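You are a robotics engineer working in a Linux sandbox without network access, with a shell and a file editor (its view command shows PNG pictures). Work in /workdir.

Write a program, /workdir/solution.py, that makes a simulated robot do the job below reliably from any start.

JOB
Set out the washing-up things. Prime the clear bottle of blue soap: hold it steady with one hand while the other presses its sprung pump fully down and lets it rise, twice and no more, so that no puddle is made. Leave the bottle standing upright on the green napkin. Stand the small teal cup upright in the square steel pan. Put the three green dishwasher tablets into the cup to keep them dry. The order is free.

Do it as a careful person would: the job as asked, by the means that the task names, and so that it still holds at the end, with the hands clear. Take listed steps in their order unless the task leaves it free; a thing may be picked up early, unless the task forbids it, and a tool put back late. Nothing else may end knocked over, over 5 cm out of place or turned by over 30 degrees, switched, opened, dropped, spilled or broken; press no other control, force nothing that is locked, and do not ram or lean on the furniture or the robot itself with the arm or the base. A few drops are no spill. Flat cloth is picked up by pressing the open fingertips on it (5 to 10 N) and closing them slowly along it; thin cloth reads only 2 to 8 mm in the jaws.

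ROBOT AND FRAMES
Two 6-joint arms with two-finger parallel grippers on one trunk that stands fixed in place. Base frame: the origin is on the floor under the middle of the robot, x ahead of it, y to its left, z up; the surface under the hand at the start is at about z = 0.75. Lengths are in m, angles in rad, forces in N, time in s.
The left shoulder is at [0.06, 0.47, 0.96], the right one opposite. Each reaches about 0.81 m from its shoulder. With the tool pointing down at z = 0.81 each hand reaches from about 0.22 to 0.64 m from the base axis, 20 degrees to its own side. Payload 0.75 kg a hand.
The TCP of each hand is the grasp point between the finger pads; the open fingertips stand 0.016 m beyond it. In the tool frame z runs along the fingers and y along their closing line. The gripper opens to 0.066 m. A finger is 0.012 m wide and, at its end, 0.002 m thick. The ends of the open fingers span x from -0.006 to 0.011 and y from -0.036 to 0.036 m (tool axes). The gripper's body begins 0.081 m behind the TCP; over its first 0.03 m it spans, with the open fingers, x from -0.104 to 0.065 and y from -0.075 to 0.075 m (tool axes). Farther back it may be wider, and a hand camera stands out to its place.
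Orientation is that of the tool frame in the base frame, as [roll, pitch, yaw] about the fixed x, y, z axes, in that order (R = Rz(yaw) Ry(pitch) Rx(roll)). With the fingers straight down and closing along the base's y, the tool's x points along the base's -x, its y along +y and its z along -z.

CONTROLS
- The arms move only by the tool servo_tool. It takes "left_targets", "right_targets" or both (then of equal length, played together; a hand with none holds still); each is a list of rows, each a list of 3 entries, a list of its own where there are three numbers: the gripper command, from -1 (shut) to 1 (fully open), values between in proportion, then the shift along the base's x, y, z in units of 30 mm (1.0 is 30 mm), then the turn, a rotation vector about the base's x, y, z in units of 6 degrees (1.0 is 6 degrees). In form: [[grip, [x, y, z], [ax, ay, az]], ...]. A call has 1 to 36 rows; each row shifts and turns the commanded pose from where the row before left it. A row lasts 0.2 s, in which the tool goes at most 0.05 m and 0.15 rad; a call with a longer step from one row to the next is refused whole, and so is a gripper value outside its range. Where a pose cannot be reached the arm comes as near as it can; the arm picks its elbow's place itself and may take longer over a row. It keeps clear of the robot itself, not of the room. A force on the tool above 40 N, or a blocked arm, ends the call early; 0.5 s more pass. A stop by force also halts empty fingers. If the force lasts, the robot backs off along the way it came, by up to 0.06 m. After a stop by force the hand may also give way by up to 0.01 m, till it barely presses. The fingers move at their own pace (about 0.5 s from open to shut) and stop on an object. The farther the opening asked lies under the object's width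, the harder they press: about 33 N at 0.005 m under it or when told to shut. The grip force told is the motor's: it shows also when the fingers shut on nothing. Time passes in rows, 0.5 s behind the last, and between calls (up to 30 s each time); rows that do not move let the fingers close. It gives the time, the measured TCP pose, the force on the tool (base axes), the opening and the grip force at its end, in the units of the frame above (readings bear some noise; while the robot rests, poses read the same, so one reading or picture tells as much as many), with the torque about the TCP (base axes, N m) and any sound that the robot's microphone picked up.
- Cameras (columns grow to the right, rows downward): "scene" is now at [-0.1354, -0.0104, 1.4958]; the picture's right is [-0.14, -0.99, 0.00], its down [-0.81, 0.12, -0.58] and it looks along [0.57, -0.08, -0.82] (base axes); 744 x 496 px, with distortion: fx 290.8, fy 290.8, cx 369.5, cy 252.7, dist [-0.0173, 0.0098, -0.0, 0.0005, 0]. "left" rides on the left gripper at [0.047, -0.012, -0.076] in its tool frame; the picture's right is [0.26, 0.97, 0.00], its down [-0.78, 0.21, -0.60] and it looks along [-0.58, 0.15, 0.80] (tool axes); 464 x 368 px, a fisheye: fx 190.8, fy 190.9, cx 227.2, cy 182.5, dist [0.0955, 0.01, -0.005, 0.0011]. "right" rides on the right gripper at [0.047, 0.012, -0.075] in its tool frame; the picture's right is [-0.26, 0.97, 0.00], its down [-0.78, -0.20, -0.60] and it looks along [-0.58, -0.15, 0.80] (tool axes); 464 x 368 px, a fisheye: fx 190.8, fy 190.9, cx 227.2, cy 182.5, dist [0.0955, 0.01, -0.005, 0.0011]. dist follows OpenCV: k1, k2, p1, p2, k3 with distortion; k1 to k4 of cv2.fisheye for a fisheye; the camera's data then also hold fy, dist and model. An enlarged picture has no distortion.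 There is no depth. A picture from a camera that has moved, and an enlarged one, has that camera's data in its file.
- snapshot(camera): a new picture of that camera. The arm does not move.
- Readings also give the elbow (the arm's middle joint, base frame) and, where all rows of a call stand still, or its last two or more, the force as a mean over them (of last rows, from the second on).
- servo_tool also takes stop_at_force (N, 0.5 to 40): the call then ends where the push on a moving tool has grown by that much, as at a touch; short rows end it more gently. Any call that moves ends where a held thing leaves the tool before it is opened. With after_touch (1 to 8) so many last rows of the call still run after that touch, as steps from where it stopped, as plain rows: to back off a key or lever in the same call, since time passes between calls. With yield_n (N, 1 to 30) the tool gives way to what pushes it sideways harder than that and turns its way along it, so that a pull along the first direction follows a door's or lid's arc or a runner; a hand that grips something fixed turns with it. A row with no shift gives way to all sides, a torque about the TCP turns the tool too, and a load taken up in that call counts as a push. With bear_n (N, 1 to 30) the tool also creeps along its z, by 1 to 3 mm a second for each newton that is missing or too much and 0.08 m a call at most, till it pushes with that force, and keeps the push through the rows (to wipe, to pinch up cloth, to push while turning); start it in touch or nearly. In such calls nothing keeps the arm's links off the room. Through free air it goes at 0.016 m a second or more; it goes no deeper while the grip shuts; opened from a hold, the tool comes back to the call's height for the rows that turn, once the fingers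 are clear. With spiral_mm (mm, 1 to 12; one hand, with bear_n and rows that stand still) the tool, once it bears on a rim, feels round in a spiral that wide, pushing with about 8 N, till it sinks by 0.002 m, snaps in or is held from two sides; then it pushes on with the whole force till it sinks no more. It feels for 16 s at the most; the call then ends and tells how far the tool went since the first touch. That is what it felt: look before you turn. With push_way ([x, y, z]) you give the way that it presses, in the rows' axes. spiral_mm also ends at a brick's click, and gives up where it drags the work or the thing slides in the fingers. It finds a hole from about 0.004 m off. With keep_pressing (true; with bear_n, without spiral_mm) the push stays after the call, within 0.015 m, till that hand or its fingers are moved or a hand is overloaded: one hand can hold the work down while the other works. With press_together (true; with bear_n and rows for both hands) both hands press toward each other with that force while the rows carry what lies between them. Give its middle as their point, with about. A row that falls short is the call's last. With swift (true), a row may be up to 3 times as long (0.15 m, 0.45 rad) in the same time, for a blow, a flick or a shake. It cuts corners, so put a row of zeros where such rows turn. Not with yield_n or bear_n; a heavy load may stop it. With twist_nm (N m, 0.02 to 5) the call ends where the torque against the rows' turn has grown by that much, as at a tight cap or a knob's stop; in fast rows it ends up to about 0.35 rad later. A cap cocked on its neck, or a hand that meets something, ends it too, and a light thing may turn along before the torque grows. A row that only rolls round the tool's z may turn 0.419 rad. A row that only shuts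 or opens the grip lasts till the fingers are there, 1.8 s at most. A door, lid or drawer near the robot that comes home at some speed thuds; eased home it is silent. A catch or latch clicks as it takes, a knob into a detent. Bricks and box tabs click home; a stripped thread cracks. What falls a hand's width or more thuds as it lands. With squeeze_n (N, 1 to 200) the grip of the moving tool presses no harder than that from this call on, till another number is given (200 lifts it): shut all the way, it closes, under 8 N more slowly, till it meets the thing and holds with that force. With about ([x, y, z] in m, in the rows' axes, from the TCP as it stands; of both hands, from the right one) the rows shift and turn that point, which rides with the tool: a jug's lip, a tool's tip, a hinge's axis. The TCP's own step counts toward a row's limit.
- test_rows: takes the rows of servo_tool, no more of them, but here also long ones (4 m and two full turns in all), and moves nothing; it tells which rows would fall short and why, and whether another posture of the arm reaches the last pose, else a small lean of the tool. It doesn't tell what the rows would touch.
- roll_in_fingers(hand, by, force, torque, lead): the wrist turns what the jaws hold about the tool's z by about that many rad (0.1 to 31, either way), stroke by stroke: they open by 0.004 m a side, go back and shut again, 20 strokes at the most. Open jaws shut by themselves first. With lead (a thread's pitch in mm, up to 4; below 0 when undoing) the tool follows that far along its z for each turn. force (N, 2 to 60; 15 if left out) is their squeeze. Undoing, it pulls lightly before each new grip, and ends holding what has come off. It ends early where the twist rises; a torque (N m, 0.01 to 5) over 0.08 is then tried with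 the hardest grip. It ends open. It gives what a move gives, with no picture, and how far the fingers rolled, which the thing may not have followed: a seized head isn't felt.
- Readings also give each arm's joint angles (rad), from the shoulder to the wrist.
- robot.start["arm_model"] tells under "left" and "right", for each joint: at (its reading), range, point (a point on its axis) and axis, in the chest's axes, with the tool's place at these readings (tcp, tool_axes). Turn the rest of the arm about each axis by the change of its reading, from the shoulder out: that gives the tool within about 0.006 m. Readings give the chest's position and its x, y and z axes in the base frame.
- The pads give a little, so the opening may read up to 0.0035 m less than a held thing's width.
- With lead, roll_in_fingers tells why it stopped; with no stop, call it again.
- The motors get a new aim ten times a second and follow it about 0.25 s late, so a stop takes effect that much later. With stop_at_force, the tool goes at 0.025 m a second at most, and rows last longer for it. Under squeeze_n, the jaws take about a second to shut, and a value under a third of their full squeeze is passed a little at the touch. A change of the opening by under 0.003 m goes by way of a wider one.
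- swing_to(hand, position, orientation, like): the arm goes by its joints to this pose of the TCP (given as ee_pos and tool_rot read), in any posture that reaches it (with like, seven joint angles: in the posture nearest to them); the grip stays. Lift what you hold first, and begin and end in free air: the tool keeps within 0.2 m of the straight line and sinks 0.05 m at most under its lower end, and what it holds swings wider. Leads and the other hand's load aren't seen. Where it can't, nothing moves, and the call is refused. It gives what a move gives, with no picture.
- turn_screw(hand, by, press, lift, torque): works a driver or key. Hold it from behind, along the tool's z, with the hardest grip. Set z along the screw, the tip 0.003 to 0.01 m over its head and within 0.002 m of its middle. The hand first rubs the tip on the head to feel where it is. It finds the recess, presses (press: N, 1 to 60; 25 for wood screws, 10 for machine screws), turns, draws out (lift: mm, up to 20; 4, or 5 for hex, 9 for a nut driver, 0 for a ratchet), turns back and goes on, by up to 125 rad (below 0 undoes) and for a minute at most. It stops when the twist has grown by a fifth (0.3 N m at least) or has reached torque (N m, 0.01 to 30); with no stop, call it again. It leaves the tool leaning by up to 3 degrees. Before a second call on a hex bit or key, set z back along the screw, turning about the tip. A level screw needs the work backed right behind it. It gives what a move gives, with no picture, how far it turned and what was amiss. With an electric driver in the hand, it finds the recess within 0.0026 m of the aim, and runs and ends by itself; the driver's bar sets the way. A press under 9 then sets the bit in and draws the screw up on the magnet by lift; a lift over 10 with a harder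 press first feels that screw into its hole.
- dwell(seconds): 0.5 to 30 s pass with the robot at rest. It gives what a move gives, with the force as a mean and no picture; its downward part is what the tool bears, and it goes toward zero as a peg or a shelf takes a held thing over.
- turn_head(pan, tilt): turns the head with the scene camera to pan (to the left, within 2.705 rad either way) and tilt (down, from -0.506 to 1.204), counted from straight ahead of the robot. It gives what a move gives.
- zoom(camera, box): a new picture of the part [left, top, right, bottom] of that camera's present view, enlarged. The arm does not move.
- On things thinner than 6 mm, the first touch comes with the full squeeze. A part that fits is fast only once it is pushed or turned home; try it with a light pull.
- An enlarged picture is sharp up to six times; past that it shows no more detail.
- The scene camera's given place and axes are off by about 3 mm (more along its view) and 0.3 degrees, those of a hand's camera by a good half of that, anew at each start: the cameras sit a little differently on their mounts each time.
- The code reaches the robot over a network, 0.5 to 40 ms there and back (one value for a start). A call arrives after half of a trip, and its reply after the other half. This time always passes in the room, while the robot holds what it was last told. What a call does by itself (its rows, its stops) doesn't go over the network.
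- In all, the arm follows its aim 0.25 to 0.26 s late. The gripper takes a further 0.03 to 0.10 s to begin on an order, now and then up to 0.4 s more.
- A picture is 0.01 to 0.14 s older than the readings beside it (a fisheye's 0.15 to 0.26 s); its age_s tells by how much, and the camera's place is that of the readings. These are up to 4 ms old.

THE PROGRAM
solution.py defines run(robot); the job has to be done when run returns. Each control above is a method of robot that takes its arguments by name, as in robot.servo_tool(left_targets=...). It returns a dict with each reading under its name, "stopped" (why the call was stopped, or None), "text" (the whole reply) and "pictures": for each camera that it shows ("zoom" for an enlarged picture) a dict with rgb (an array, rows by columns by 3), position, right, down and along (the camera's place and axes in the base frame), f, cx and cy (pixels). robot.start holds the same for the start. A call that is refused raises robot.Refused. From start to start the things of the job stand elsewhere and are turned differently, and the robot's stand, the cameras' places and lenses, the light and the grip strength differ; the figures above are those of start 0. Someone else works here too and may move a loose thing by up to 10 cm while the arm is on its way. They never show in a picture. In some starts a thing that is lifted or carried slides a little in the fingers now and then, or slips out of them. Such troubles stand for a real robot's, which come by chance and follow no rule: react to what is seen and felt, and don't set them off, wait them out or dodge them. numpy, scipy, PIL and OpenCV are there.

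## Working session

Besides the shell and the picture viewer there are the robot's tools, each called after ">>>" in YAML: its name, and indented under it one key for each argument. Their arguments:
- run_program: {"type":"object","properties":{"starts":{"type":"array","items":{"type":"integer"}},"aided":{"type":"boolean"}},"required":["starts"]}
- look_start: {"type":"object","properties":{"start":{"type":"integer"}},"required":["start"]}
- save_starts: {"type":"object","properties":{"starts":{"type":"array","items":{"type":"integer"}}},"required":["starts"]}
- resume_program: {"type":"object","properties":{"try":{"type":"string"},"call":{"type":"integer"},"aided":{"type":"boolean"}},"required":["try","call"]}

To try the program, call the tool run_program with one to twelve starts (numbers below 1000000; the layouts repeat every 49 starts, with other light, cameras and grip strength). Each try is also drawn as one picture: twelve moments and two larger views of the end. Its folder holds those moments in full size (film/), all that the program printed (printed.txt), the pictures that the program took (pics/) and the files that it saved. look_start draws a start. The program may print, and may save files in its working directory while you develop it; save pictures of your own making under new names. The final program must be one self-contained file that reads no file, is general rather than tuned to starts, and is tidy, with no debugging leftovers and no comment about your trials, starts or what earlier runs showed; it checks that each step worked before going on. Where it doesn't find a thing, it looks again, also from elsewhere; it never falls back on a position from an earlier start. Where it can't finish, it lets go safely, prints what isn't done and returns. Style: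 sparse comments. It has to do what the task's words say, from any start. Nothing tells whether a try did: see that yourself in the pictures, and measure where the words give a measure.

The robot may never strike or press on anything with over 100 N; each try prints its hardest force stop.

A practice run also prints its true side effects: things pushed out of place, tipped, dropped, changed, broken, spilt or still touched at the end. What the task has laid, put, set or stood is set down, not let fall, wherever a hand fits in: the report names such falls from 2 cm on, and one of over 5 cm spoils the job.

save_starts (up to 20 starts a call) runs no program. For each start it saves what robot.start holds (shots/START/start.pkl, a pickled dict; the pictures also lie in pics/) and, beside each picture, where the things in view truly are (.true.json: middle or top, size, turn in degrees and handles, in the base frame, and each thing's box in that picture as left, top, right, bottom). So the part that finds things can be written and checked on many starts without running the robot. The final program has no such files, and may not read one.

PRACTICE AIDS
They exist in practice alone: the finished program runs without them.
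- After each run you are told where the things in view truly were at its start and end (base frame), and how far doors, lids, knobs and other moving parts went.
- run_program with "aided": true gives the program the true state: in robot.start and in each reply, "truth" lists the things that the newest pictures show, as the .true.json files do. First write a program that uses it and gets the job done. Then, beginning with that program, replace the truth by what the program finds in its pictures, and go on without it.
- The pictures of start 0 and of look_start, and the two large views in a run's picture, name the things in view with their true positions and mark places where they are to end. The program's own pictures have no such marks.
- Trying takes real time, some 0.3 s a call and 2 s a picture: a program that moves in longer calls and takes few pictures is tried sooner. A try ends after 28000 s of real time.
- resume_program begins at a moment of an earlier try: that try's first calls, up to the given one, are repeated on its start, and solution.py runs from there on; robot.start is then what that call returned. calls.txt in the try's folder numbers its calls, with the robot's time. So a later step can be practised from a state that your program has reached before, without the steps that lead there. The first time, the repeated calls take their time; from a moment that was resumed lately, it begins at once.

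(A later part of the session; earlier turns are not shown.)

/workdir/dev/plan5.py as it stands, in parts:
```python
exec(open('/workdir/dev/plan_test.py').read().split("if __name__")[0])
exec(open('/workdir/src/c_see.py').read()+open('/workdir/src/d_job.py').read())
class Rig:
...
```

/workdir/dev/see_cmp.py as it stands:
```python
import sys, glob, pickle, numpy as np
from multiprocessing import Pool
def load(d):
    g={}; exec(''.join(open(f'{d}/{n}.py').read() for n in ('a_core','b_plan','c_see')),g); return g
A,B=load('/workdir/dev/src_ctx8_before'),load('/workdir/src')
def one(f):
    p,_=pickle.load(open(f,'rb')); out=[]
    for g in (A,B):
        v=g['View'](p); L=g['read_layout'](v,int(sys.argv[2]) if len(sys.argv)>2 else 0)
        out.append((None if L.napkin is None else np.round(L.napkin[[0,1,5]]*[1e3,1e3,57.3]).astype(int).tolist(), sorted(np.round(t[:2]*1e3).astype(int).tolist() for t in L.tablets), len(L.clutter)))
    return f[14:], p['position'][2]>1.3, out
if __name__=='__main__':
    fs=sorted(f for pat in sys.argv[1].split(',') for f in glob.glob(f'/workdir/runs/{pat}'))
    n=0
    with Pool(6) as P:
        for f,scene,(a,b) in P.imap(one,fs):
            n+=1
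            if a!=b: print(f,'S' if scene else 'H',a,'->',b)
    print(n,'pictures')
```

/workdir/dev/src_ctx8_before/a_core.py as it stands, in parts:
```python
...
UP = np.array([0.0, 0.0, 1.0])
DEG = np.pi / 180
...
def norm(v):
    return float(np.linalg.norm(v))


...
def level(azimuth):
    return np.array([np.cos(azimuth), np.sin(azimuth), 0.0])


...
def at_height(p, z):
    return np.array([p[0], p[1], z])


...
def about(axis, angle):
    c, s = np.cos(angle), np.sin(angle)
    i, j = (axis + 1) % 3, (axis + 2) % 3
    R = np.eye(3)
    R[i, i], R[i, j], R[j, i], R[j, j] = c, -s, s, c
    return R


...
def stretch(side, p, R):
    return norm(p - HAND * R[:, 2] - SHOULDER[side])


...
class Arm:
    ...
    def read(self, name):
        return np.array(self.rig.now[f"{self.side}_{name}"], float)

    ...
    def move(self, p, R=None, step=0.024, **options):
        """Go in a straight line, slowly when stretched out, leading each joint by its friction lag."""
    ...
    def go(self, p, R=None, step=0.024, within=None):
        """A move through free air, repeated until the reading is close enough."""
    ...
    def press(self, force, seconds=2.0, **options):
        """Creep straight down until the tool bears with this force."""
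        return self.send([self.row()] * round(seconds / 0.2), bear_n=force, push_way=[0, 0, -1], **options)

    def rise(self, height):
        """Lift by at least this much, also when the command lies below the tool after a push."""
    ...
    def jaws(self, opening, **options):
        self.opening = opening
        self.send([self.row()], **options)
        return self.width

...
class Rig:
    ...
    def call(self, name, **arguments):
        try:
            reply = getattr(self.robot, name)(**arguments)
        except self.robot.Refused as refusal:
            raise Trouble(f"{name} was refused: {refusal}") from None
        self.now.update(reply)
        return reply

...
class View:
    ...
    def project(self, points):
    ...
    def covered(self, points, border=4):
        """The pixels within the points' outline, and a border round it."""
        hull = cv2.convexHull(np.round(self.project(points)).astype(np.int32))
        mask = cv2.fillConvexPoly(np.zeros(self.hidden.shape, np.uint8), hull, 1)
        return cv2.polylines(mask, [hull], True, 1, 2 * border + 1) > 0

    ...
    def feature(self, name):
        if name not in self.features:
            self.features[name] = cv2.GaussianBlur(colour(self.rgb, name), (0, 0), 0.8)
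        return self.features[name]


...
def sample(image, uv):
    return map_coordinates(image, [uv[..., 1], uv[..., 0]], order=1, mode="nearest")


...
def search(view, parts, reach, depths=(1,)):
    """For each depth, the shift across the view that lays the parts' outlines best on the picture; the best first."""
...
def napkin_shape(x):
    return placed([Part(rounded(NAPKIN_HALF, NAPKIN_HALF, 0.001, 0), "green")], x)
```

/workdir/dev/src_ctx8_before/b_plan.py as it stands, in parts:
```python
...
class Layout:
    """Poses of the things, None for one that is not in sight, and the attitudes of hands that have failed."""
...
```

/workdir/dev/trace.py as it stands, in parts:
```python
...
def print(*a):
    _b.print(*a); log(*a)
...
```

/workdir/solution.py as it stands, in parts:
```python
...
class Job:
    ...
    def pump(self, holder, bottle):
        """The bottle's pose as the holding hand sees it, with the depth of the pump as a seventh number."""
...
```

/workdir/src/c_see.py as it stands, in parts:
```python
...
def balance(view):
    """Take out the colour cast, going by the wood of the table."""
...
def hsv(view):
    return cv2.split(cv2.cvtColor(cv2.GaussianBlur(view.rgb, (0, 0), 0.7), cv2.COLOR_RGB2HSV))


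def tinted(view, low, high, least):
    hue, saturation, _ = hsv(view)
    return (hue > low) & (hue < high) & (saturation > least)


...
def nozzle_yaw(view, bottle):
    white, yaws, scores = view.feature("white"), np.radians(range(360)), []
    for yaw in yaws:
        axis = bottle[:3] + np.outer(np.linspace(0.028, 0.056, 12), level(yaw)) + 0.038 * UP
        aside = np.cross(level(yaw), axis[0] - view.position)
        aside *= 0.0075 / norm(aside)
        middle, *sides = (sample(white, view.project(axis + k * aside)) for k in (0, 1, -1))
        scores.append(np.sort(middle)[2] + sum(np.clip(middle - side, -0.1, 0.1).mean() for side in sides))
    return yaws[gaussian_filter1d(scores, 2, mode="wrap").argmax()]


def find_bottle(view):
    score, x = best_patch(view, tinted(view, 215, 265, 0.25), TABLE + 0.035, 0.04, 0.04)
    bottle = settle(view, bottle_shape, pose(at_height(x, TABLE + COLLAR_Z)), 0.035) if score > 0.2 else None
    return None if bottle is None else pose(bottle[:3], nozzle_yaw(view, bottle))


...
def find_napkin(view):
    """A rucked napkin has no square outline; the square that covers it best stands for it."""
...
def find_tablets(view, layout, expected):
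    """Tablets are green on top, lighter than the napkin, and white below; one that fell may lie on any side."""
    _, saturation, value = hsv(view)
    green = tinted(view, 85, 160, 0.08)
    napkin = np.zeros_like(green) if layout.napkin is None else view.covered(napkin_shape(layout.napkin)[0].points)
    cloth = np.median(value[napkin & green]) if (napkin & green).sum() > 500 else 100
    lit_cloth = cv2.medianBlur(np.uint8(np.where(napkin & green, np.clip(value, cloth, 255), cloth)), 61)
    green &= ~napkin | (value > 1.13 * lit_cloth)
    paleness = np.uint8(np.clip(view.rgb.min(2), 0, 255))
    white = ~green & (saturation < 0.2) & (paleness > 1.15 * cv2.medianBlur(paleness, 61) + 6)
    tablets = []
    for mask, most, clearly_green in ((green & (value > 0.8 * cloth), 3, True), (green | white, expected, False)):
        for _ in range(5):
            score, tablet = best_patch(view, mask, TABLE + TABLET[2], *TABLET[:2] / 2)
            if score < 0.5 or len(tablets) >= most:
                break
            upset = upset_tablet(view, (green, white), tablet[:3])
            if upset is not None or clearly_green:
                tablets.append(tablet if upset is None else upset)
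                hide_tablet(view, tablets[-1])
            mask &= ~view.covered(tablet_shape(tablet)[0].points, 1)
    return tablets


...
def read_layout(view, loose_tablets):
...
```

```bash
cd /workdir; cat > dev/t14.py <<'E'
import sys,pickle,glob,numpy as np,cv2,re
g={}; exec(''.join(open(f'/workdir/src/{n}.py').read() for n in ('a_core','b_plan','c_see')),g); globals().update(g)
rows=[]
for f in sorted(glob.glob('/workdir/runs/0[345][17]*/s001.pkl'))+['/workdir/runs/057_start3059/s038.pkl','/workdir/runs/057_start3059/s039.pkl','/workdir/runs/057_start3066/s029.pkl']:
    p,_=pickle.load(open(f,'rb')); v=View(p); balance(v); nap=find_napkin(v); L=Layout(); L.napkin=nap
    h,s,val=hsv(v); m=v.covered(napkin_shape(nap)[0].points,0)&tinted(v,85,160,0.15)
    out=[]
    for t in read_layout(View(p),0).tablets:
        x,y=np.round(v.project(t[:3])[0]).astype(int); out.append('%.2f/%.2f'%(np.median(val[y-2:y+3,x-2:x+3])/np.median(val[m]),np.median(s[y-2:y+3,x-2:x+3])/np.median(s[m])))
    print(f[14:27],'cloth %.0f s%.2f  p95 %.2f p99 %.2f s_p2 %.2f'%(np.median(val[m]),np.median(s[m]),*(np.percentile(val[m],[95,99])/np.median(val[m])),np.percentile(s[m],2)/np.median(s[m])),*out)
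E
python dev/t14.py
```

```text
037_start1007 cloth 176 s0.30  p95 1.03 p99 1.05 s_p2 0.68 1.36/0.87 1.35/0.89 1.25/0.94
037_start1010 cloth 177 s0.30  p95 1.03 p99 1.04 s_p2 0.68 1.34/0.88 1.31/0.90 1.32/0.89
037_start1013 cloth 177 s0.30  p95 1.03 p99 1.04 s_p2 0.69 1.34/0.79 1.31/0.86 1.33/0.82
037_start1017 cloth 187 s0.29  p95 1.03 p99 1.04 s_p2 0.69 1.23/0.62 1.22/0.68 1.23/0.59
037_start1044 cloth 160 s0.30  p95 1.05 p99 1.06 s_p2 0.71 1.35/0.91 1.34/0.92 1.38/0.90
037_start1045 cloth 166 s0.30  p95 1.04 p99 1.05 s_p2 0.75 1.35/0.90 1.34/0.91 1.33/0.92
047_start2011 cloth 190 s0.29  p95 1.04 p99 1.06 s_p2 0.72 1.31/0.90 1.32/0.87 1.21/0.94
047_start2015 cloth 178 s0.31  p95 1.03 p99 1.05 s_p2 0.68 1.32/0.91 1.38/0.87
047_start2024 cloth 194 s0.29  p95 1.04 p99 1.05 s_p2 0.74 1.32/0.83 1.31/0.85 1.31/0.71
047_start2025 cloth 169 s0.31  p95 1.04 p99 1.05 s_p2 0.68 1.37/0.88 1.36/0.88 1.34/0.91
047_start2036 cloth 152 s0.31  p95 1.03 p99 1.05 s_p2 0.75 1.42/0.88 1.26/0.91 1.37/0.90
047_start2039 cloth 192 s0.30  p95 1.03 p99 1.05 s_p2 0.69 1.33/0.81 1.32/0.80 1.32/0.84
047_start2041 cloth 166 s0.30  p95 1.04 p99 1.06 s_p2 0.71 1.39/0.89 1.37/0.89 1.38/0.89
047_start2046 cloth 196 s0.29  p95 1.03 p99 1.04 s_p2 0.68 1.26/0.70 1.26/0.67 1.24/0.76
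051_start2064 cloth 203 s0.29  p95 1.03 p99 1.04 s_p2 0.69 1.25/0.59 1.24/0.74
051_start2069 cloth 158 s0.30  p95 1.04 p99 1.06 s_p2 0.73 1.38/0.90 1.35/0.90 1.37/0.90
051_start2072 cloth 183 s0.30  p95 1.04 p99 1.05 s_p2 0.69 1.35/0.83 1.33/0.87 1.29/0.92
051_start2077 cloth 152 s0.31  p95 1.05 p99 1.06 s_p2 0.70 1.43/0.89 1.36/0.93 1.34/0.92
051_start2080 cloth 164 s0.31  p95 1.03 p99 1.05 s_p2 0.72 1.37/0.90 1.21/0.92 1.38/0.90
051_start2084 cloth 180 s0.30  p95 1.03 p99 1.04 s_p2 0.74 1.38/0.89 1.26/0.94
051_start2091 cloth 167 s0.30  p95 1.05 p99 1.06 s_p2 0.73 1.35/0.90 1.33/0.92 1.35/0.90
051_start2096 cloth 197 s0.30  p95 1.03 p99 1.05 s_p2 0.71 1.29/0.82 1.27/0.87 1.29/0.81
051_start2100 cloth 168 s0.32  p95 1.03 p99 1.04 s_p2 0.65 1.38/0.90 1.37/0.90 1.31/0.92
051_start2106 cloth 174 s0.30  p95 1.04 p99 1.05 s_p2 0.72 1.35/0.87 1.34/0.89 1.31/0.90
057_start3055 cloth 180 s0.30  p95 1.03 p99 1.04 s_p2 0.68 1.36/0.89 1.41/0.83 1.36/0.90
057_start3059 cloth 189 s0.29  p95 1.06 p99 1.07 s_p2 0.73 1.35/0.83 1.35/0.80 1.32/0.89
057_start3061 cloth 191 s0.30  p95 1.04 p99 1.05 s_p2 0.72 1.34/0.86 1.34/0.83 1.31/0.92
057_start3062 cloth 187 s0.31  p95 1.03 p99 1.05 s_p2 0.66 1.36/0.91 1.36/0.79 1.36/0.84
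057_start3063 cloth 182 s0.31  p95 1.04 p99 1.06 s_p2 0.69 1.40/0.89 1.34/0.93 1.30/0.93
057_start3066 cloth 179 s0.31  p95 1.04 p99 1.05 s_p2 0.65 1.33/0.91 1.32/0.91 1.37/0.89
057_start3067 cloth 156 s0.30  p95 1.05 p99 1.06 s_p2 0.74 1.33/0.90 1.35/0.91 1.37/0.89
057_start3069 cloth 176 s0.30  p95 1.04 p99 1.05 s_p2 0.70 1.37/0.90 1.38/0.90 1.32/0.92
057_start3072 cloth 186 s0.30  p95 1.04 p99 1.05 s_p2 0.69 1.32/0.84 1.33/0.84 1.24/0.92
057_start3073 cloth 166 s0.31  p95 1.03 p99 1.04 s_p2 0.68 1.36/0.87 1.33/0.91 1.35/0.89
057_start3059 cloth 152 s0.30  p95 1.14 p99 1.15 s_p2 0.66 1.49/0.88 1.54/0.85 1.51/0.86
057_start3059 cloth 139 s0.30  p95 1.11 p99 1.13 s_p2 0.66 1.51/0.88 1.50/0.88 1.55/0.86
057_start3066 cloth 163 s0.30  p95 1.09 p99 1.10 s_p2 0.68 1.44/0.88 1.49/0.85 1.46/0.86
```

```bash
cd /workdir; python - <<'E'
s=open('src/c_see.py').read()
old=s[s.index('    cloth = np.median(value[napkin & green])'):s.index('    paleness = ')]
new='''    cloth = np.percentile(value[napkin & green], 90) if (napkin & green).sum() > 500 else 100
    green &= ~napkin | (value > 1.1 * cloth)
'''
s=s.replace(old,new).replace('value > 0.8 * cloth','value > 0.77 * cloth')
open('src/c_see.py','w').write(s)
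E
time python dev/see_cmp.py '057_start3059/s0[5-8]*.pkl,057_start3066/s0[2-6]*.pkl' | cut -d'>' -f2-
```

```text
 ([560, -226, 8], [[346, 94], [404, 58]], 0)
 ([522, -276, 0], [[332, 56], [384, 16]], 2)
 ([524, -264, 8], [[392, 24]], 0)
 ([560, -228, 8], [[404, 58]], 0)
 ([522, -280, 0], [[384, 14]], 2)
 ([532, -268, 4], [], 0)
 ([560, -230, 8], [], 0)
 ([522, -272, 0], [], 2)
 ([532, -268, 4], [], 0)
 ([560, -234, 8], [], 0)
 ([520, -286, 0], [], 2)
 ([584, -216, 0], [[300, 72], [396, 190], [402, 58]], 2)
 ([592, -192, 0], [[304, 88], [398, 212], [406, 78]], 2)
 ([584, -216, 0], [[396, 190], [402, 58]], 2)
 ([584, -216, 0], [[400, 58]], 2)
 ([584, -216, 0], [], 2)
 ([584, -216, 0], [], 2)
21 pictures
real	1m5.900s
user	2m7.268s
sys	0m2.339s
```

```bash
cd /workdir; (time python dev/see_cmp.py '0[345][17]_start10*/s*.pkl,0[45][17]_start2*/s*.pkl,057_start305[5]/s*.pkl,057_start306[12379]/s*.pkl,057_start307*/s*.pkl') > dev/cmp.txt 2>&1 &
sleep 1; echo started
```

```text
started
```

```bash
cd /workdir; ls runs/057_start3066 | grep -v '^d[0-9]\|^s[0-9]'; python - <<'E'
import glob,re,numpy as np
for f in sorted(glob.glob('/workdir/runs/0[2-5]*/trace.txt')):
    L=open(f).read().splitlines(); name=f[14:-10].replace('start','')
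    pr=[i for i,l in enumerate(L) if l.startswith('PRIME')]
    idx=[i for i,l in enumerate(L) if l.startswith('CARRY') and 'the bottle' in l and pr and i>pr[-1]]
    if not idx: continue
    i=idx[-1]
    sv=lambda l,k: (lambda m: m and np.array(m.group(1).split(),float))(re.search(r"'%s': '(.*?)'"%k,l))
    b=[l for l in L[:i] if l.startswith('SURVEY')]; a=[l for l in L[i:] if l.startswith('SURVEY')]
    if not a or not b: continue
    m=re.search(r'to \[(.*?)\] turn (\S+)',L[i])
    if not m: continue
    to=np.array(m.group(1).split(),float); nap=sv(b[-1],'nap'); b0=sv(b[-1],'bot'); b1=sv(a[0],'bot'); b2=sv(a[-1],'bot')
    if nap is None or b1 is None or b0 is None: continue
    t=np.radians(8); R=np.array([[np.cos(t),-np.sin(t)],[np.sin(t),np.cos(t)]])
    dy=(b1[2]-b0[2]-float(m.group(2))+180)%360-180
    print(name,'plan',np.round((to-nap[:2])@R).astype(int),'off %d'%np.hypot(*(b1[:2]-to)),'dyaw %d'%dy,'later %s'%('?' if b2 is None else int(np.hypot(*(b2[:2]-b1[:2])))), end=' | ')
E
```

```text
calls.txt
film
film.png
pics
printed.txt
solution.py
trace.txt
024_200 plan [0 0] off 1 dyaw 2 later 0 | 024_202 plan [0 0] off 1 dyaw 1 later 0 | 024_205 plan [0 0] off 5 dyaw 2 later 0 | 025_251 plan [0 0] off 3 dyaw 0 later 0 | 025_256 plan [0 0] off 17 dyaw -21 later 0 | 025_261 plan [0 0] off 8 dyaw 136 later 0 | 025_271 plan [0 0] off 8 dyaw 131 later 0 | 029_248 plan [0 0] off 7 dyaw 0 later 0 | 029_249 plan [0 0] off 6 dyaw 2 later 0 | 029_265 plan [0 0] off 7 dyaw 2 later 0 | 029_272 plan [0 0] off 7 dyaw 2 later 0 | 029_275 plan [0 0] off 1 dyaw 2 later 0 | 029_278 plan [0 0] off 4 dyaw 3 later 0 | 029_282 plan [1 0] off 0 dyaw 1 later 0 | 029_286 plan [0 0] off 5 dyaw 1 later 0 | 033_295 plan [0 0] off 7 dyaw 0 later 1 | 033_310 plan [0 0] off 6 dyaw -1 later 0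 | 033_312 plan [0 0] off 15 dyaw -2 later 0 | 033_321 plan [0 0] off 8 dyaw -1 later 0 | 033_327 plan [0 0] off 6 dyaw 1 later 0 | 033_331 plan [0 0] off 14 dyaw 2 later 0 | 034_272 plan [0 0] off 4 dyaw 0 later 0 | 034_309 plan [0 0] off 6 dyaw 0 later 0 | 034_321 plan [0 0] off 5 dyaw 136 later 0 | 034_331 plan [0 0] off 19 dyaw 6 later 0 | 035_272 plan [-52  17] off 8 dyaw -1 later 24 | 035_349 plan [0 0] off 20 dyaw -15 later 1 | 035_380 plan [0 0] off 0 dyaw -1 later 0 | 036_272 plan [0 0] off 4 dyaw -1 later 0 | 037_1007 plan [0 0] off 4 dyaw 138 later 0 | 037_1010 plan [0 0] off 1 dyaw 0 later 0 | 037_1013 plan [0 0] off 6 dyaw 0 later 0 | 037_1017 plan [0 0] off 20 dyaw -2 later 0 | 037_1044 plan [0 0] off 2 dyaw -1 later 1 | 037_1045 plan [0 0] off 66 dyaw 95 later 0 | 047_2011 plan [0 0] off 1 dyaw 0 later 0 | 047_2015 plan [0 0] off 31 dyaw 31 later 0 | 047_2024 plan [0 0] off 7 dyaw 0 later 1 | 047_2025 plan [0 0] off 8 dyaw 0 later 0 | 047_2036 plan [0 0] off 9 dyaw 135 later 0 | 047_2039 plan [0 0] off 6 dyaw -10 later 0 | 047_2041 plan [0 0] off 18 dyaw 7 later 0 | 047_2046 plan [0 0] off 2 dyaw 1 later 0 | 051_2064 plan [0 0] off 7 dyaw 133 later 0 | 051_2069 plan [0 0] off 4 dyaw -1 later 0 | 051_2072 plan [0 0] off 3 dyaw -1 later 0 | 051_2077 plan [0 0] off 6 dyaw 1 later 0 | 051_2080 plan [0 0] off 5 dyaw 1 later 0 | 051_2084 plan [0 0] off 15 dyaw -3 later 0 | 051_2091 plan [0 0] off 3 dyaw -1 later 0 | 051_2096 plan [0 1] off 1 dyaw 3 later 0 | 051_2100 plan [0 0] off 4 dyaw 0 later 0 | 051_2106 plan [0 0] off 6 dyaw 0 later 0 | 056_2069 plan [0 0] off 5 dyaw 1 later 0 | 057_3055 plan [0 0] off 1 dyaw 0 later 0 | 057_3059 plan [0 0] off 21 dyaw 7 later 16 | 057_3061 plan [0 0] off 15 dyaw 0 later 0 | 057_3062 plan [0 0] off 4 dyaw 1 later 0 | 057_3063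 plan [-1  0] off 13 dyaw -1 later 0 | 057_3066 plan [0 0] off 13 dyaw 135 later 23 | 057_3067 plan [0 0] off 4 dyaw 2 later 0 | 057_3069 plan [0 0] off 19 dyaw -5 later 0 | 057_3072 plan [0 0] off 10 dyaw 132 later 0 | 057_3073 plan [0 0] off 8 dyaw 1 later 1 | 
```

```bash
cd /workdir; cat > dev/t15.py <<'E'
import sys,pickle,glob,numpy as np,cv2,re
g={}; exec(''.join(open(f'/workdir/src/{n}.py').read() for n in ('a_core','b_plan','c_see')),g); globals().update(g)
ims=[]
for n in '025_start261 034_start321 037_start1007 047_start2036 051_start2064 057_start3066 057_start3072 057_start3073'.split():
    f=sorted(glob.glob(f'/workdir/runs/{n}/s*.pkl'))[-1]
    p,_=pickle.load(open(f,'rb')); v=View(p); balance(v); b=find_bottle(v)
    x,y=np.round(v.project(b[:3]+0.03*UP)[0]).astype(int); K=4
    im=cv2.resize(np.clip(np.pad(v.rgb,((40,40),(40,40),(0,0)))[y:y+80,x:x+80,::-1],0,255).astype(np.uint8),None,fx=K,fy=K,interpolation=cv2.INTER_CUBIC)
    for yaw,c in ((b[5],(0,0,255)),(0,(0,255,0))):
        for q in v.project(b[:3]+np.outer(np.linspace(0.028,0.056,4),level(yaw))+0.038*UP): cv2.circle(im,tuple(np.int32((q-[x,y]+40.5)*K)),1,c,-1)
    ims.append(im); print(n,round(b[5]/DEG))
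cv2.imwrite('/workdir/dev/v.png',np.vstack([np.hstack(ims[:4]),np.hstack(ims[4:])]))
E
python dev/t15.py; cat dev/cmp.txt
```

```text
025_start261 136
034_start321 136
037_start1007 138
047_start2036 134
051_start2064 133
057_start3066 157
057_start3072 131
057_start3073 20
```

View /workdir/dev/v.png

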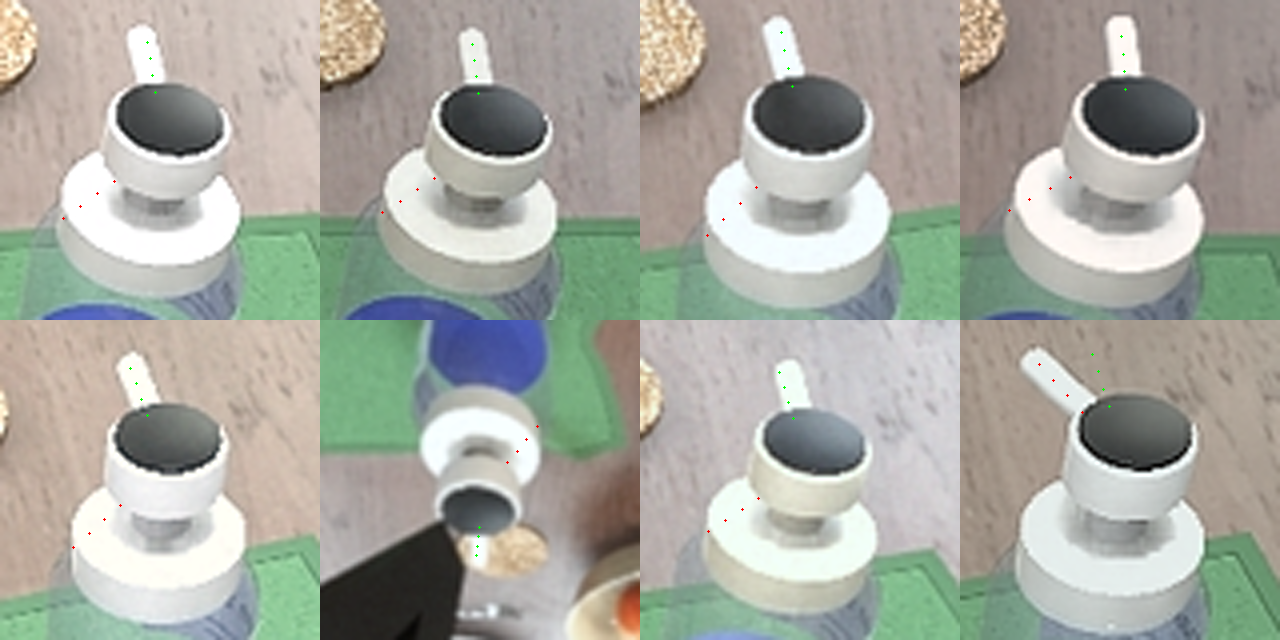

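```bash
cd /workdir; cat > dev/t16.py <<'E'
import sys,pickle,glob,numpy as np,cv2,re,os
g={}; exec(''.join(open(f'/workdir/src/{n}.py').read() for n in ('a_core','b_plan','c_see')),g); globals().update(g)
if not os.path.exists('/tmp/noz.pkl'):
    data=[]; seen=set()
    for f in sorted(glob.glob('/workdir/runs/*/s[0-9]*.pkl')):
        try: p,t=pickle.load(open(f,'rb'))
        except Exception: continue
        b=[k for k in t if k['name']=='hand soap bottle']
        if not b or p['position'][2]<1.3 or b[0].get('tilt',0)>3: continue
        key=(f[14:-9].split('start')[1],tuple(np.round(b[0]['centre'],2)),round(b[0]['yaw']/5))
        if key in seen: continue
        seen.add(key); v=View(p); balance(v); x=find_bottle(v)
        if x is not None: v.feature('white'); v.rgb=None; data.append((f[14:],v,x,b[0]['yaw']-90))
    pickle.dump([(f,v.__dict__,x,y) for f,v,x,y in data],open('/tmp/noz.pkl','wb'))
data=pickle.load(open('/tmp/noz.pkl','rb'))
def scores(view,bottle,lo,hi,k):
    white, yaws, S = view.features["white"], np.radians(range(360)), []
    for yaw in yaws:
        axis = bottle[:3] + np.outer(np.linspace(lo, hi, 12), level(yaw)) + 0.038 * UP
        aside = np.cross(level(yaw), axis[0] - view.position); aside *= 0.0075 / norm(aside)
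        middle, *sides = (sample(white, view.project(axis + k * aside)) for k in (0, 1, -1))
        S.append(np.sort(middle)[k] + sum(np.clip(middle - side, -0.1, 0.1).mean() for side in sides))
    return gaussian_filter1d(S, 2, mode="wrap")
print(len(data))
for lo,hi,k in ((0.028,0.056,2),(0.034,0.057,2),(0.038,0.057,2),(0.036,0.057,1)):
    E=[];M=[]
    for f,d,x,y in data:
        v=View.__new__(View); v.__dict__=d; S=scores(v,x,lo,hi,k); e=(np.arange(360)-y+180)%360-180
        E.append(e[S.argmax()]); M.append(S[np.abs(e)<8].max()-S[np.abs(e)>20].max())
    E=np.array(E); M=np.array(M); ok=np.abs(E)<15
    print(lo,hi,k,'bad',(~ok).sum(),'sd %.1f max %.0f'%(E[ok].std(),np.abs(E[ok]).max()),'margins',np.round(np.sort(M)[:8],3),[(data[i][0],data[i][3]) for i in np.argsort(M)[:2]])
E
time python dev/t16.py; cat dev/cmp.txt
```

```text
137
0.028 0.056 2 bad 3 sd 0.9 max 3 margins [-0.211 -0.015 -0.013  0.003  0.006  0.016  0.018  0.024] [('025_start271/s027.pkl', -1.0), ('025_start261/s064.pkl', 1.0)]
0.034 0.057 2 bad 0 sd 0.8 max 2 margins [0.032 0.033 0.048 0.067 0.084 0.091 0.097 0.1  ] [('029_start282/s001.pkl', -195.0), ('033_start331/s001.pkl', -195.0)]
0.038 0.057 2 bad 0 sd 0.8 max 2 margins [0.017 0.026 0.026 0.087 0.099 0.108 0.108 0.108] [('035_start380/s001.pkl', -195.0), ('029_start282/s001.pkl', -195.0)]
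0.036 0.057 1 bad 0 sd 0.8 max 2 margins [0.048 0.05  0.054 0.096 0.104 0.104 0.112 0.118] [('029_start282/s001.pkl', -195.0), ('035_start380/s001.pkl', -195.0)]
real	5m22.805s
user	1m23.197s
sys	0m3.552s
```

```bash
cd /workdir; sed -i 's/np.linspace(0.028, 0.056, 12)/np.linspace(0.036, 0.057, 12)/; s/np.sort(middle)\[2\]/np.sort(middle)[1]/' src/c_see.py; grep -n "0.036, 0.057\|sort(middle)" src/c_see.py
cat > dev/e22.py <<'E'

np.set_printoptions(precision=1,suppress=True)
class R2(Rig):
    def __init__(s, robot):
        s.robot=robot; s.start=robot.start; s.now=dict(robot.start); s.left,s.right=Arm(s,'left'),Arm(s,'right')
def state(rig):
    T={t['name']:t for t in rig.now.get('truth',[])}
    if 'hand soap bottle' not in T or 'green napkin' not in T:
        rig.call('snapshot',camera='scene'); T={t['name']:t for t in rig.now.get('truth',[])}
    return T['hand soap bottle'],T['green napkin']
def run(robot):
    rig=R2(robot); a=rig.right; a.opening=0; rng=np.random.default_rng(SEED)
    rig.call('dwell',seconds=0.5); b,n=state(rig); R=a.R
    A=about(2,8*DEG); out=open('pops.txt','w'); last=[n,b]; pops=0
    def mark(tag,free=False):
        b,n=state(rig); d=max(np.abs(np.array(n['own_corners'])-last[0]['own_corners']).max(),norm(np.array(n['centre'])-last[0]['centre']))
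        j=norm(np.array(b['centre'])-last[1]['centre']) if free else 0
        last[:]=n,b
        if d>0.0025 or j>0.003: out.write(' [%s n%.0f j%.0f o%.2f]'%(tag,d*1e3,j*1e3,n['lies_open']))
    for k in range(COUNT):
        b,n=state(rig); off=at_height(a.p-b['centre'],0); zt=a.p[2]-(b['foot_top_z'][0]-0.75)
        for _ in range(1000):
            d=PLACE(rng,k); p=at_height(np.array(n['centre'])+A@d,zt)+off
            if stretch('right',p,R)<0.565 and norm(d[:2]-[-0.122,-0.003])>0.08: break
        a.go(p+0.02*UP,R,step=0.02); a.move(p+0.008*UP,R,step=0.01); mark('go'); a.press(2,2.6); mark('press')
        b0,n0=state(rig); u=(np.array(b0['centre'])-n0['centre'])@A*1e3
        a.jaws(0.06); mark('open',True)
        for w in range(3): rig.call('dwell',seconds=2.0); mark('wait%d'%w,True)
        b1,n1=state(rig); jump=np.array(b1['centre'])-b0['centre']
        if b1['tilt']>5 or n1['lies_open']<0.9 or norm(jump)>0.03: out.write(' (%.0f,%.0f);'%(u[0],u[1])); break
        if norm(jump)>0.003:
            p=a.p; a.rise(0.045); a.go(p+at_height(jump,0.045),R); a.go(p+at_height(jump,0.002),R,step=0.008)
        a.jaws(0.0); mark('shut')
        if a.width<0.03: break
        a.rise(0.02); mark('lift')
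        out.write(' (%.0f,%.0f);'%(u[0],u[1])); out.flush()
    out.close(); print(open('pops.txt').read())
E
mk(){ cat src/a_core.py dev/e22.py > solution.py; echo "SEED=$1; COUNT=14
PLACE=lambda rng,k: np.r_[rng.uniform(-0.075,0.075,2),0]" >> solution.py; }; mk 1
for s in 3059 3061 3063 3066 3069 3067; do echo $s $(grep -E "CARRY.*bottle|SLIDE" runs/057_start$s/trace.txt | tail -5 | sed -n '1p;$p' | cut -c1-75); done; cat dev/cmp.txt
```

```text
62:        axis = bottle[:3] + np.outer(np.linspace(0.036, 0.057, 12), level(yaw)) + 0.038 * UP
66:        scores.append(np.sort(middle)[1] + sum(np.clip(middle - side, -0.1, 0.1).mean() for side in sides))
3059 CARRY t=132 call 121 the bottle right lift 0.025 to [ 524.2 -261.4] turn 2 SLIDE -3.7 c142 z 953.1 w 37.6 |
3061 CARRY t=135 call 119 the bottle right lift 0.025 to [ 517.2 -256.5] turn 2 SLIDE -6.5 c140 z 957.0 w 37.4 |
3063 CARRY t=139 call 119 the bottle right lift 0.025 to [ 514.5 -206.1] turn 3 SLIDE -4.2 c141 z 953.9 w 37.8 |
3066 CARRY t=105 call 96 the bottle right lift 0.025 to [ 572.2 -200. ] turn -8 SLIDE -4.7 c117 z 952.5 w 37.7 |
3069 CARRY t=95 call 89 the bottle right lift 0.025 to [ 571.3 -265.2] turn -40 SLIDE -0.4 c110 z 952.1 w 38.6 |
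3067 CARRY t=99 call 87 the bottle right lift 0.025 to [ 522.2 -268.7] turn -1 SLIDE -3.9 c107 z 952.0 w 37.8 |
```

>>> resume_program:
  try: "057_start3066"
  call: 117
  aided: true

```text
start 3066: the program crashed; ended at 197 s after 40 calls; force stops 0; side effects: hand soap tipped; hand soap was dropped, not set down; hand soap bottle was let fall 5 cm into its place; picture: runs/058_start3066/film.png
truly, at the start (base frame, m): hand soap bottle middle [0.484, 0.02, 0.828], turned 165.0 degrees; hand soap pump middle [0.485, 0.024, 0.928], slid to -0.0 (shut 0.0, open 0.013); green napkin middle [0.57, -0.21, 0.75], its own corners [[0.697, -0.041, 0.75], [0.4, -0.083, 0.75], [0.442, -0.379, 0.75], [0.739, -0.338, 0.75]], 100% lying open; brush cup middle [0.45, 0.3, 0.788], turned 180.0 degrees; cakepan top [0.6, 0.19, 0.754], turned -180.0 degrees; dishwasher tablet middle [0.394, 0.18, 0.758], turned -166.0 degrees; dishwasher tablet middle [0.299, 0.062, 0.758], turned 90.0 degrees; dishwasher tablet middle [0.401, 0.049, 0.758], turned 56.0 degrees; bunch of keys middle [0.45, -0.23, 0.754], turned -150.0 degrees
truly, at the end (base frame, m): hand soap bottle middle [0.502, -0.217, 0.84], turned 104.0 degrees; hand soap pump middle [0.568, -0.244, 0.91], slid to -0.0 (shut 0.0, open 0.013); green napkin middle [0.571, -0.213, 0.75], its own corners [[0.692, -0.041, 0.75], [0.402, -0.101, 0.75], [0.437, -0.371, 0.75], [0.735, -0.339, 0.75]], 100% lying open; brush cup middle [0.45, 0.3, 0.788], turned 180.0 degrees; cakepan top [0.6, 0.19, 0.754], turned -180.0 degrees; dishwasher tablet middle [0.394, 0.18, 0.758], turned -166.0 degrees; dishwasher tablet middle [0.299, 0.062, 0.758], turned 90.0 degrees; dishwasher tablet middle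 [0.401, 0.049, 0.758], turned 56.0 degrees; bunch of keys middle [0.451, -0.231, 0.755], turned -150.0 degrees; cork coaster middle [0.85, -0.17, 0.753], turned -180.0 degrees; orange middle [0.834, 0.021, 0.793], turned -180.0 degrees; fruit bowl middle [0.87, 0.01, 0.788], turned -180.0 degrees; apple middle [0.906, 0.003, 0.793], turned 178.0 degrees; fork middle [0.98, -0.23, 0.756], turned 0.0 degrees
truly, parts that move: hand soap pump slides from 0 (shut) to 13 (open) mm: -0 at the start, -0 to 13 on the way, -0 at the end
Traceback (most recent call last):
  File "solution.py", line 580, in run
    a.go(p+0.02*UP,R,step=0.02); a.move(p+0.008*UP,R,step=0.01); mark('go'); a.press(2,2.6); mark('press')
    ~~~~^^^^^^^^^^^^^^^^^^^^^^^
  File "solution.py", line 191, in go
    raise Trouble(f"the {self.side} arm was stopped: {stopped}")
<run_path>.Trouble: the right arm was stopped: stopped in row 7 (right hand): the held thing left the tool; the commanded pose is now the measured one
```

```bash
cd /workdir; cat runs/058_start3066/pops.txt; echo; tail -25 runs/058_start3066/calls.txt | tr '\n' ';'; cat dev/cmp.txt
```

```text
 (2,71); (-50,70); [open n0 j7 o1.00] (-28,-12);
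133 155.2 s servo_tool;134 155.9 s servo_tool;135 159.1 s servo_tool;136 160.2 s servo_tool;137 162.8 s dwell;138 165.3 s dwell;139 167.8 s dwell;140 169.2 s servo_tool;141 170.4 s servo_tool;142 171.5 s servo_tool;143 173.3 s servo_tool;144 174.2 s servo_tool;145 177.3 s servo_tool;146 178.8 s servo_tool;147 181.3 s dwell;148 183.8 s dwell;149 186.3 s dwell;150 187.5 s servo_tool;151 188.6 s servo_tool;152 189.4 s servo_tool;153 191.1 s servo_tool;154 192.5 s servo_tool;155 193.7 s servo_tool;156 194.8 s servo_tool;157 196.7 s servo_tool;
```

View /workdir/runs/058_start3066/film.png

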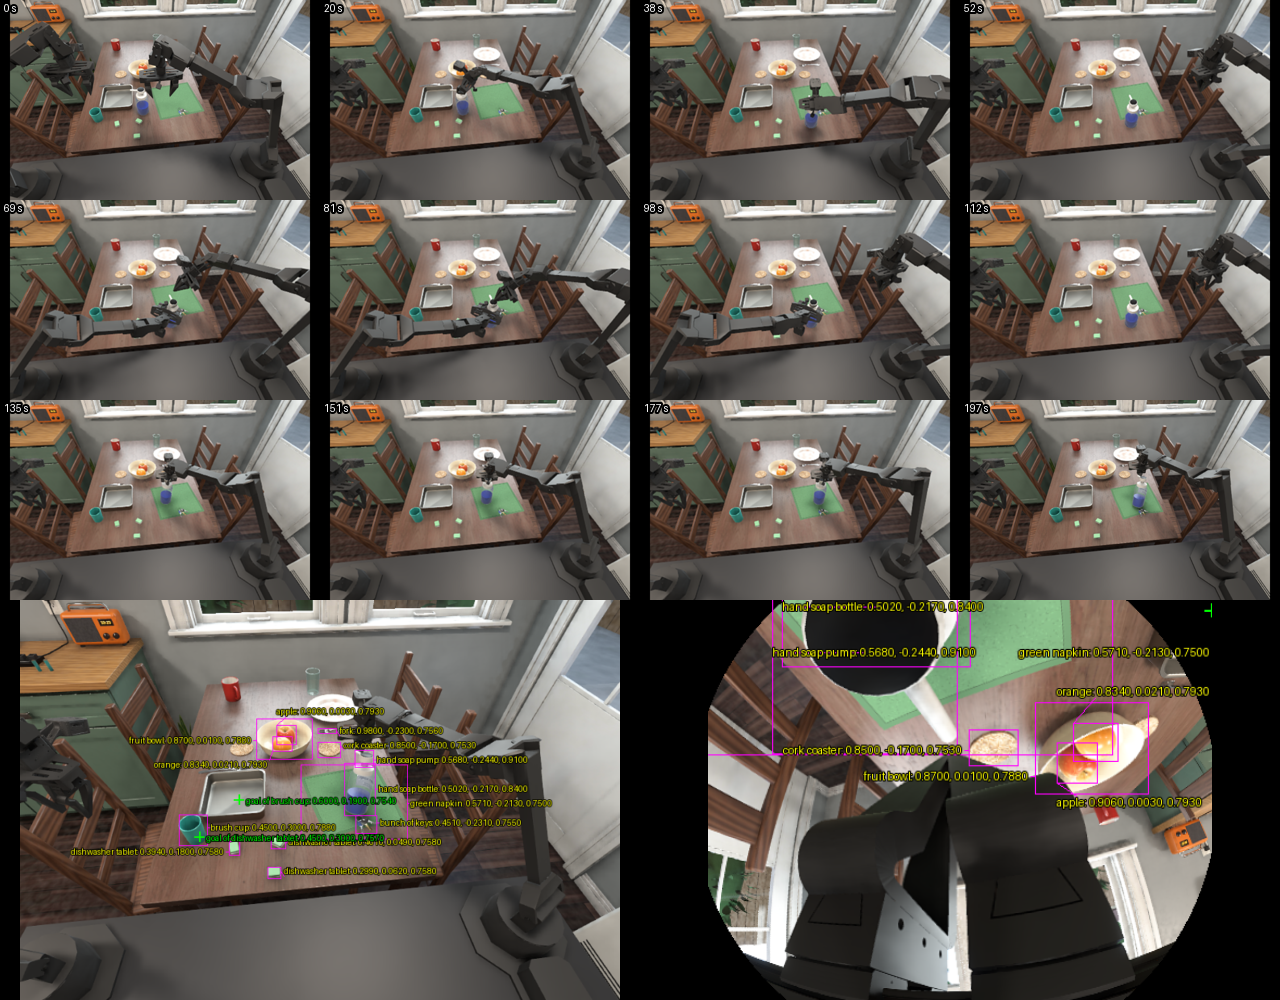

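```bash
cd /workdir; python - <<'E'
s=open('dev/e22.py').read()
old=s[s.index("        if norm(jump)>0.003:"):s.index("        a.jaws(0.0); mark('shut')")]
new='''        want=pump()+off0
        if norm(want-a.p)>0.003:
            if norm((want-a.p)[:2])>0.008: a.rise(0.045); a.go(want+0.045*UP,R)
            a.go(want,R,step=0.008)
'''
s=s.replace(old,new)
s=s.replace("    for k in range(COUNT):","    pump=lambda: np.array([t for t in rig.now['truth'] if t['name']=='hand soap pump'][0]['centre'])\n    off0=a.p-pump()\n    for k in range(COUNT):")
s=s.replace("def run(robot):","def run(robot):\n    try: run2(robot)\n    except Trouble as t: print(open('pops.txt').read(),'TROUBLE',str(t)[:80])\ndef run2(robot):")
open('dev/e22.py','w').write(s)
E
cat > dev/mk22.sh <<'E'
cd /workdir; cat src/a_core.py dev/e22.py > solution.py; echo "SEED=$1; COUNT=14
PLACE=lambda rng,k: np.r_[rng.uniform(-0.075,0.075,2),0]" >> solution.py
E
sh dev/mk22.sh 2; cat dev/cmp.txt; ps aux | grep -c see_cmp
```

```text
8
```

>>> resume_program:
  try: "057_start3066"
  call: 117
  aided: true

```text
start 3066: the program ran to its end; ended at 253 s after 70 calls; force stops 0; side effects: hand soap tipped; house keys was pushed out of place; hand soap bottle was let fall 4 cm into its place; picture: runs/059_start3066/film.png
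truly, at the start (base frame, m): hand soap bottle middle [0.484, 0.02, 0.828], turned 165.0 degrees; hand soap pump middle [0.485, 0.024, 0.928], slid to -0.0 (shut 0.0, open 0.013); green napkin middle [0.57, -0.21, 0.75], its own corners [[0.697, -0.041, 0.75], [0.4, -0.083, 0.75], [0.442, -0.379, 0.75], [0.739, -0.338, 0.75]], 100% lying open; brush cup middle [0.45, 0.3, 0.788], turned 180.0 degrees; cakepan top [0.6, 0.19, 0.754], turned -180.0 degrees; dishwasher tablet middle [0.394, 0.18, 0.758], turned -166.0 degrees; dishwasher tablet middle [0.299, 0.062, 0.758], turned 90.0 degrees; dishwasher tablet middle [0.401, 0.049, 0.758], turned 56.0 degrees; bunch of keys middle [0.45, -0.23, 0.754], turned -150.0 degrees
truly, at the end (base frame, m): hand soap bottle middle [0.501, -0.196, 0.789], turned 77.0 degrees; hand soap pump middle [0.6, -0.214, 0.787], slid to -0.0 (shut 0.0, open 0.013); green napkin middle [0.576, -0.226, 0.751], its own corners [[0.677, -0.055, 0.75], [0.443, -0.12, 0.75], [0.439, -0.371, 0.754], [0.733, -0.339, 0.75]], 84% lying open; brush cup middle [0.45, 0.3, 0.788], turned 180.0 degrees; cakepan top [0.6, 0.19, 0.754], turned -180.0 degrees; dishwasher tablet middle [0.394, 0.18, 0.758], turned -166.0 degrees; dishwasher tablet middle [0.299, 0.062, 0.758], turned 90.0 degrees; dishwasher tablet middle [0.401, 0.049, 0.758], turned 56.0 degrees; bunch of keys middle [0.46, -0.247, 0.755], turned -102.0 degrees; cork coaster middle [0.85, -0.17, 0.753], turned -180.0 degrees; orange middle [0.834, 0.021, 0.793], turned -180.0 degrees; fruit bowl middle [0.87, 0.01, 0.788], turned -180.0 degrees; fork middle [0.98, -0.23, 0.756], turned 0.0 degrees; apple middle [0.906, 0.003, 0.793], turned 178.0 degrees
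truly, parts that move: hand soap pump slides from 0 (shut) to 13 (open) mm: -0 at the start, -0 to 0.5 on the way, -0 at the end
 (-35,-28); (50,-64); [press n10 j0 o1.00] [open n1 j3 o1.00] [shut n14 j0 o0.99] (16,39); [open n1 j5 o0.99] (-39,-66); [shut n27 j0 o0.91] (-26,24); [shut n9 j0 o0.84]
```

```bash
cd /workdir; for s in 3059 3061 3063 3066 3069 3072; do echo $s $(grep -B100000 -m1 "^FETCH" runs/057_start$s/trace.txt | grep -A1 "press\[2.0" | tail -2| cut -c1-95); done
cat > dev/e23.py <<'E'

class R2(Rig):
    def __init__(s, robot):
        s.robot=robot; s.start=robot.start; s.now=dict(robot.start); s.left,s.right=Arm(s,'left'),Arm(s,'right')
def tr(rig):
    T={t['name']:t for t in rig.now.get('truth',[])}
    if 'hand soap bottle' not in T or 'green napkin' not in T:
        rig.call('snapshot',camera='scene'); T={t['name']:t for t in rig.now.get('truth',[])}
    b,n=T['hand soap bottle'],T['green napkin']
    return 'bot %s foot %.1f t%s nap %s top %s o%s'%(np.round(np.array(b['centre'][:2])*1e3),b['foot_top_z'][0]*1e3,b.get('tilt'),np.round(np.array(n['centre'][:2])*1e3),n['top_z'],n['lies_open'])
def run(robot):
    rig=R2(robot); a=rig.right; a.opening=0
    print('pressed',tr(rig)); a.jaws(0.06); print('open',tr(rig)); a.rise(0.008); print('risen',tr(rig)); rig.call('dwell',seconds=4); print('later',tr(rig))
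E
cat src/a_core.py dev/e23.py > solution.py; cat dev/cmp.txt
```

```text
3059 r press[2.0, 2.6] c144 p [ 520.5 -253.3 924.8] w 37.6 g 32.8 F [-1.9 -1. 2.7] | r jaws[0.06] c145 p [ 520.5 -253.4 924.7] w 60.5 g 0.0 F [-0.8 0.8 1.4] |
3061 r press[2.0, 2.6] c142 p [ 517.5 -255. 927.4] w 37.4 g 27.0 F [-5.9 -3. 0.5] | r jaws[0.06] c143 p [ 517.3 -254.8 927.4] w 60.5 g 0.1 F [-5. -2.7 0.5] |
3063 r press[2.0, 2.6] c143 p [ 515.4 -198.7 927.2] w 37.8 g 33.2 F [1.2 0.2 5.5] | r jaws[0.06] c144 p [ 515.5 -197.4 927.2] w 59.5 g 0.2 F [6.7 1.9 5.9] |
3066 r press[2.0, 2.6] c119 p [ 569.3 -203. 929. ] w 37.7 g 22.1 F [1.8 4.1 5.9] | r jaws[0.06] c120 p [ 569.2 -202.1 928.7] w 59.8 g 0.1 F [-2.1 -1.5 -2.3] |
3069 r press[2.0, 2.6] c112 p [ 570.9 -258.8 933.4] w 38.6 g 32.2 F [4.6 2.1 5.7] | r jaws[0.06] c113 p [ 570.9 -258.4 933.3] w 59.7 g 0.0 F [4.5 2.9 5.1] |
3072 r press[2.0, 2.6] c144 p [ 570.3 -247.5 929.8] w 37.7 g 32.7 F [3.9 2. 5.3] | r jaws[0.06] c145 p [ 570.8 -247.6 929.2] w 59.8 g 0.3 F [8.7 3.7 6.1] |
037_start1010/s001.pkl S ([577, -205, 8], [[276, 128], [366, 184], [412, 78]], 1) -> ([577, -205, 8], [[276, 128], [366, 184], [410, 78]], 1)
037_start1010/s023.pkl S ([577, -205, 8], [[410, 76]], 1) -> ([577, -205, 8], [[410, 78]], 1)
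037_start1013/s009.pkl S ([617, -254, 8], [[314, 36], [386, 78], [440, 12]], 1) -> ([617, -254, 8], [[312, 38], [386, 78], [440, 12]], 1)
037_start1017/s021.pkl S ([616, -262, 8], [[418, -4]], 1) -> ([616, -262, 8], [[418, -6]], 1)
047_start2036/s021.pkl S ([523, -162, 8], [[414, 232]], 1) -> ([523, -162, 8], [[414, 234]], 1)
051_start2077/s031.pkl S ([519, -264, 8], [[336, 60], [350, -20], [386, 158]], 1) -> ([519, -264, 8], [[336, 60], [352, -22], [386, 158]], 1)
051_start2077/s051.pkl S ([519, -264, 8], [[350, -22]], 1) -> ([519, -264, 8], [[350, -20]], 1)
051_start2084/s001.pkl S ([574, -261, 8], [[420, 88], [468, 134]], 1) -> ([574, -261, 8], [[420, 88], [468, 136]], 1)
051_start2084/s036.pkl S ([574, -261, 8], [[468, 134], [548, 6]], 1) -> ([574, -261, 8], [[468, 134], [548, 8]], 1)
057_start3061/s057.pkl S ([520, -257, 8], [[402, 66]], 1) -> ([520, -257, 8], [[404, 66]], 1)
057_start3062/s001.pkl S ([572, -201, 8], [[296, 32], [332, 202], [348, 104]], 1) -> ([572, -201, 8], [[296, 32], [332, 202], [348, 102]], 1)
057_start3063/s036.pkl S (None, [[254, 142], [324, 92], [338, 164]], 0) -> ([514, -202, 8], [[256, 142], [324, 92], [338, 164]], 1)
057_start3063/s037.pkl H ([537, -170, 11], [[262, 174], [334, 126], [346, 204]], 0) -> ([537, -170, 11], [[262, 174], [334, 126], [346, 206]], 0)
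057_start3073/s010.pkl S ([563, -258, 8], [[270, 58], [418, 136], [442, 64]], 1) -> ([563, -258, 8], [[270, 60], [418, 136], [442, 64]], 1)
294 pictures

real	15m37.246s
user	28m51.353s
sys	0m29.299s
```

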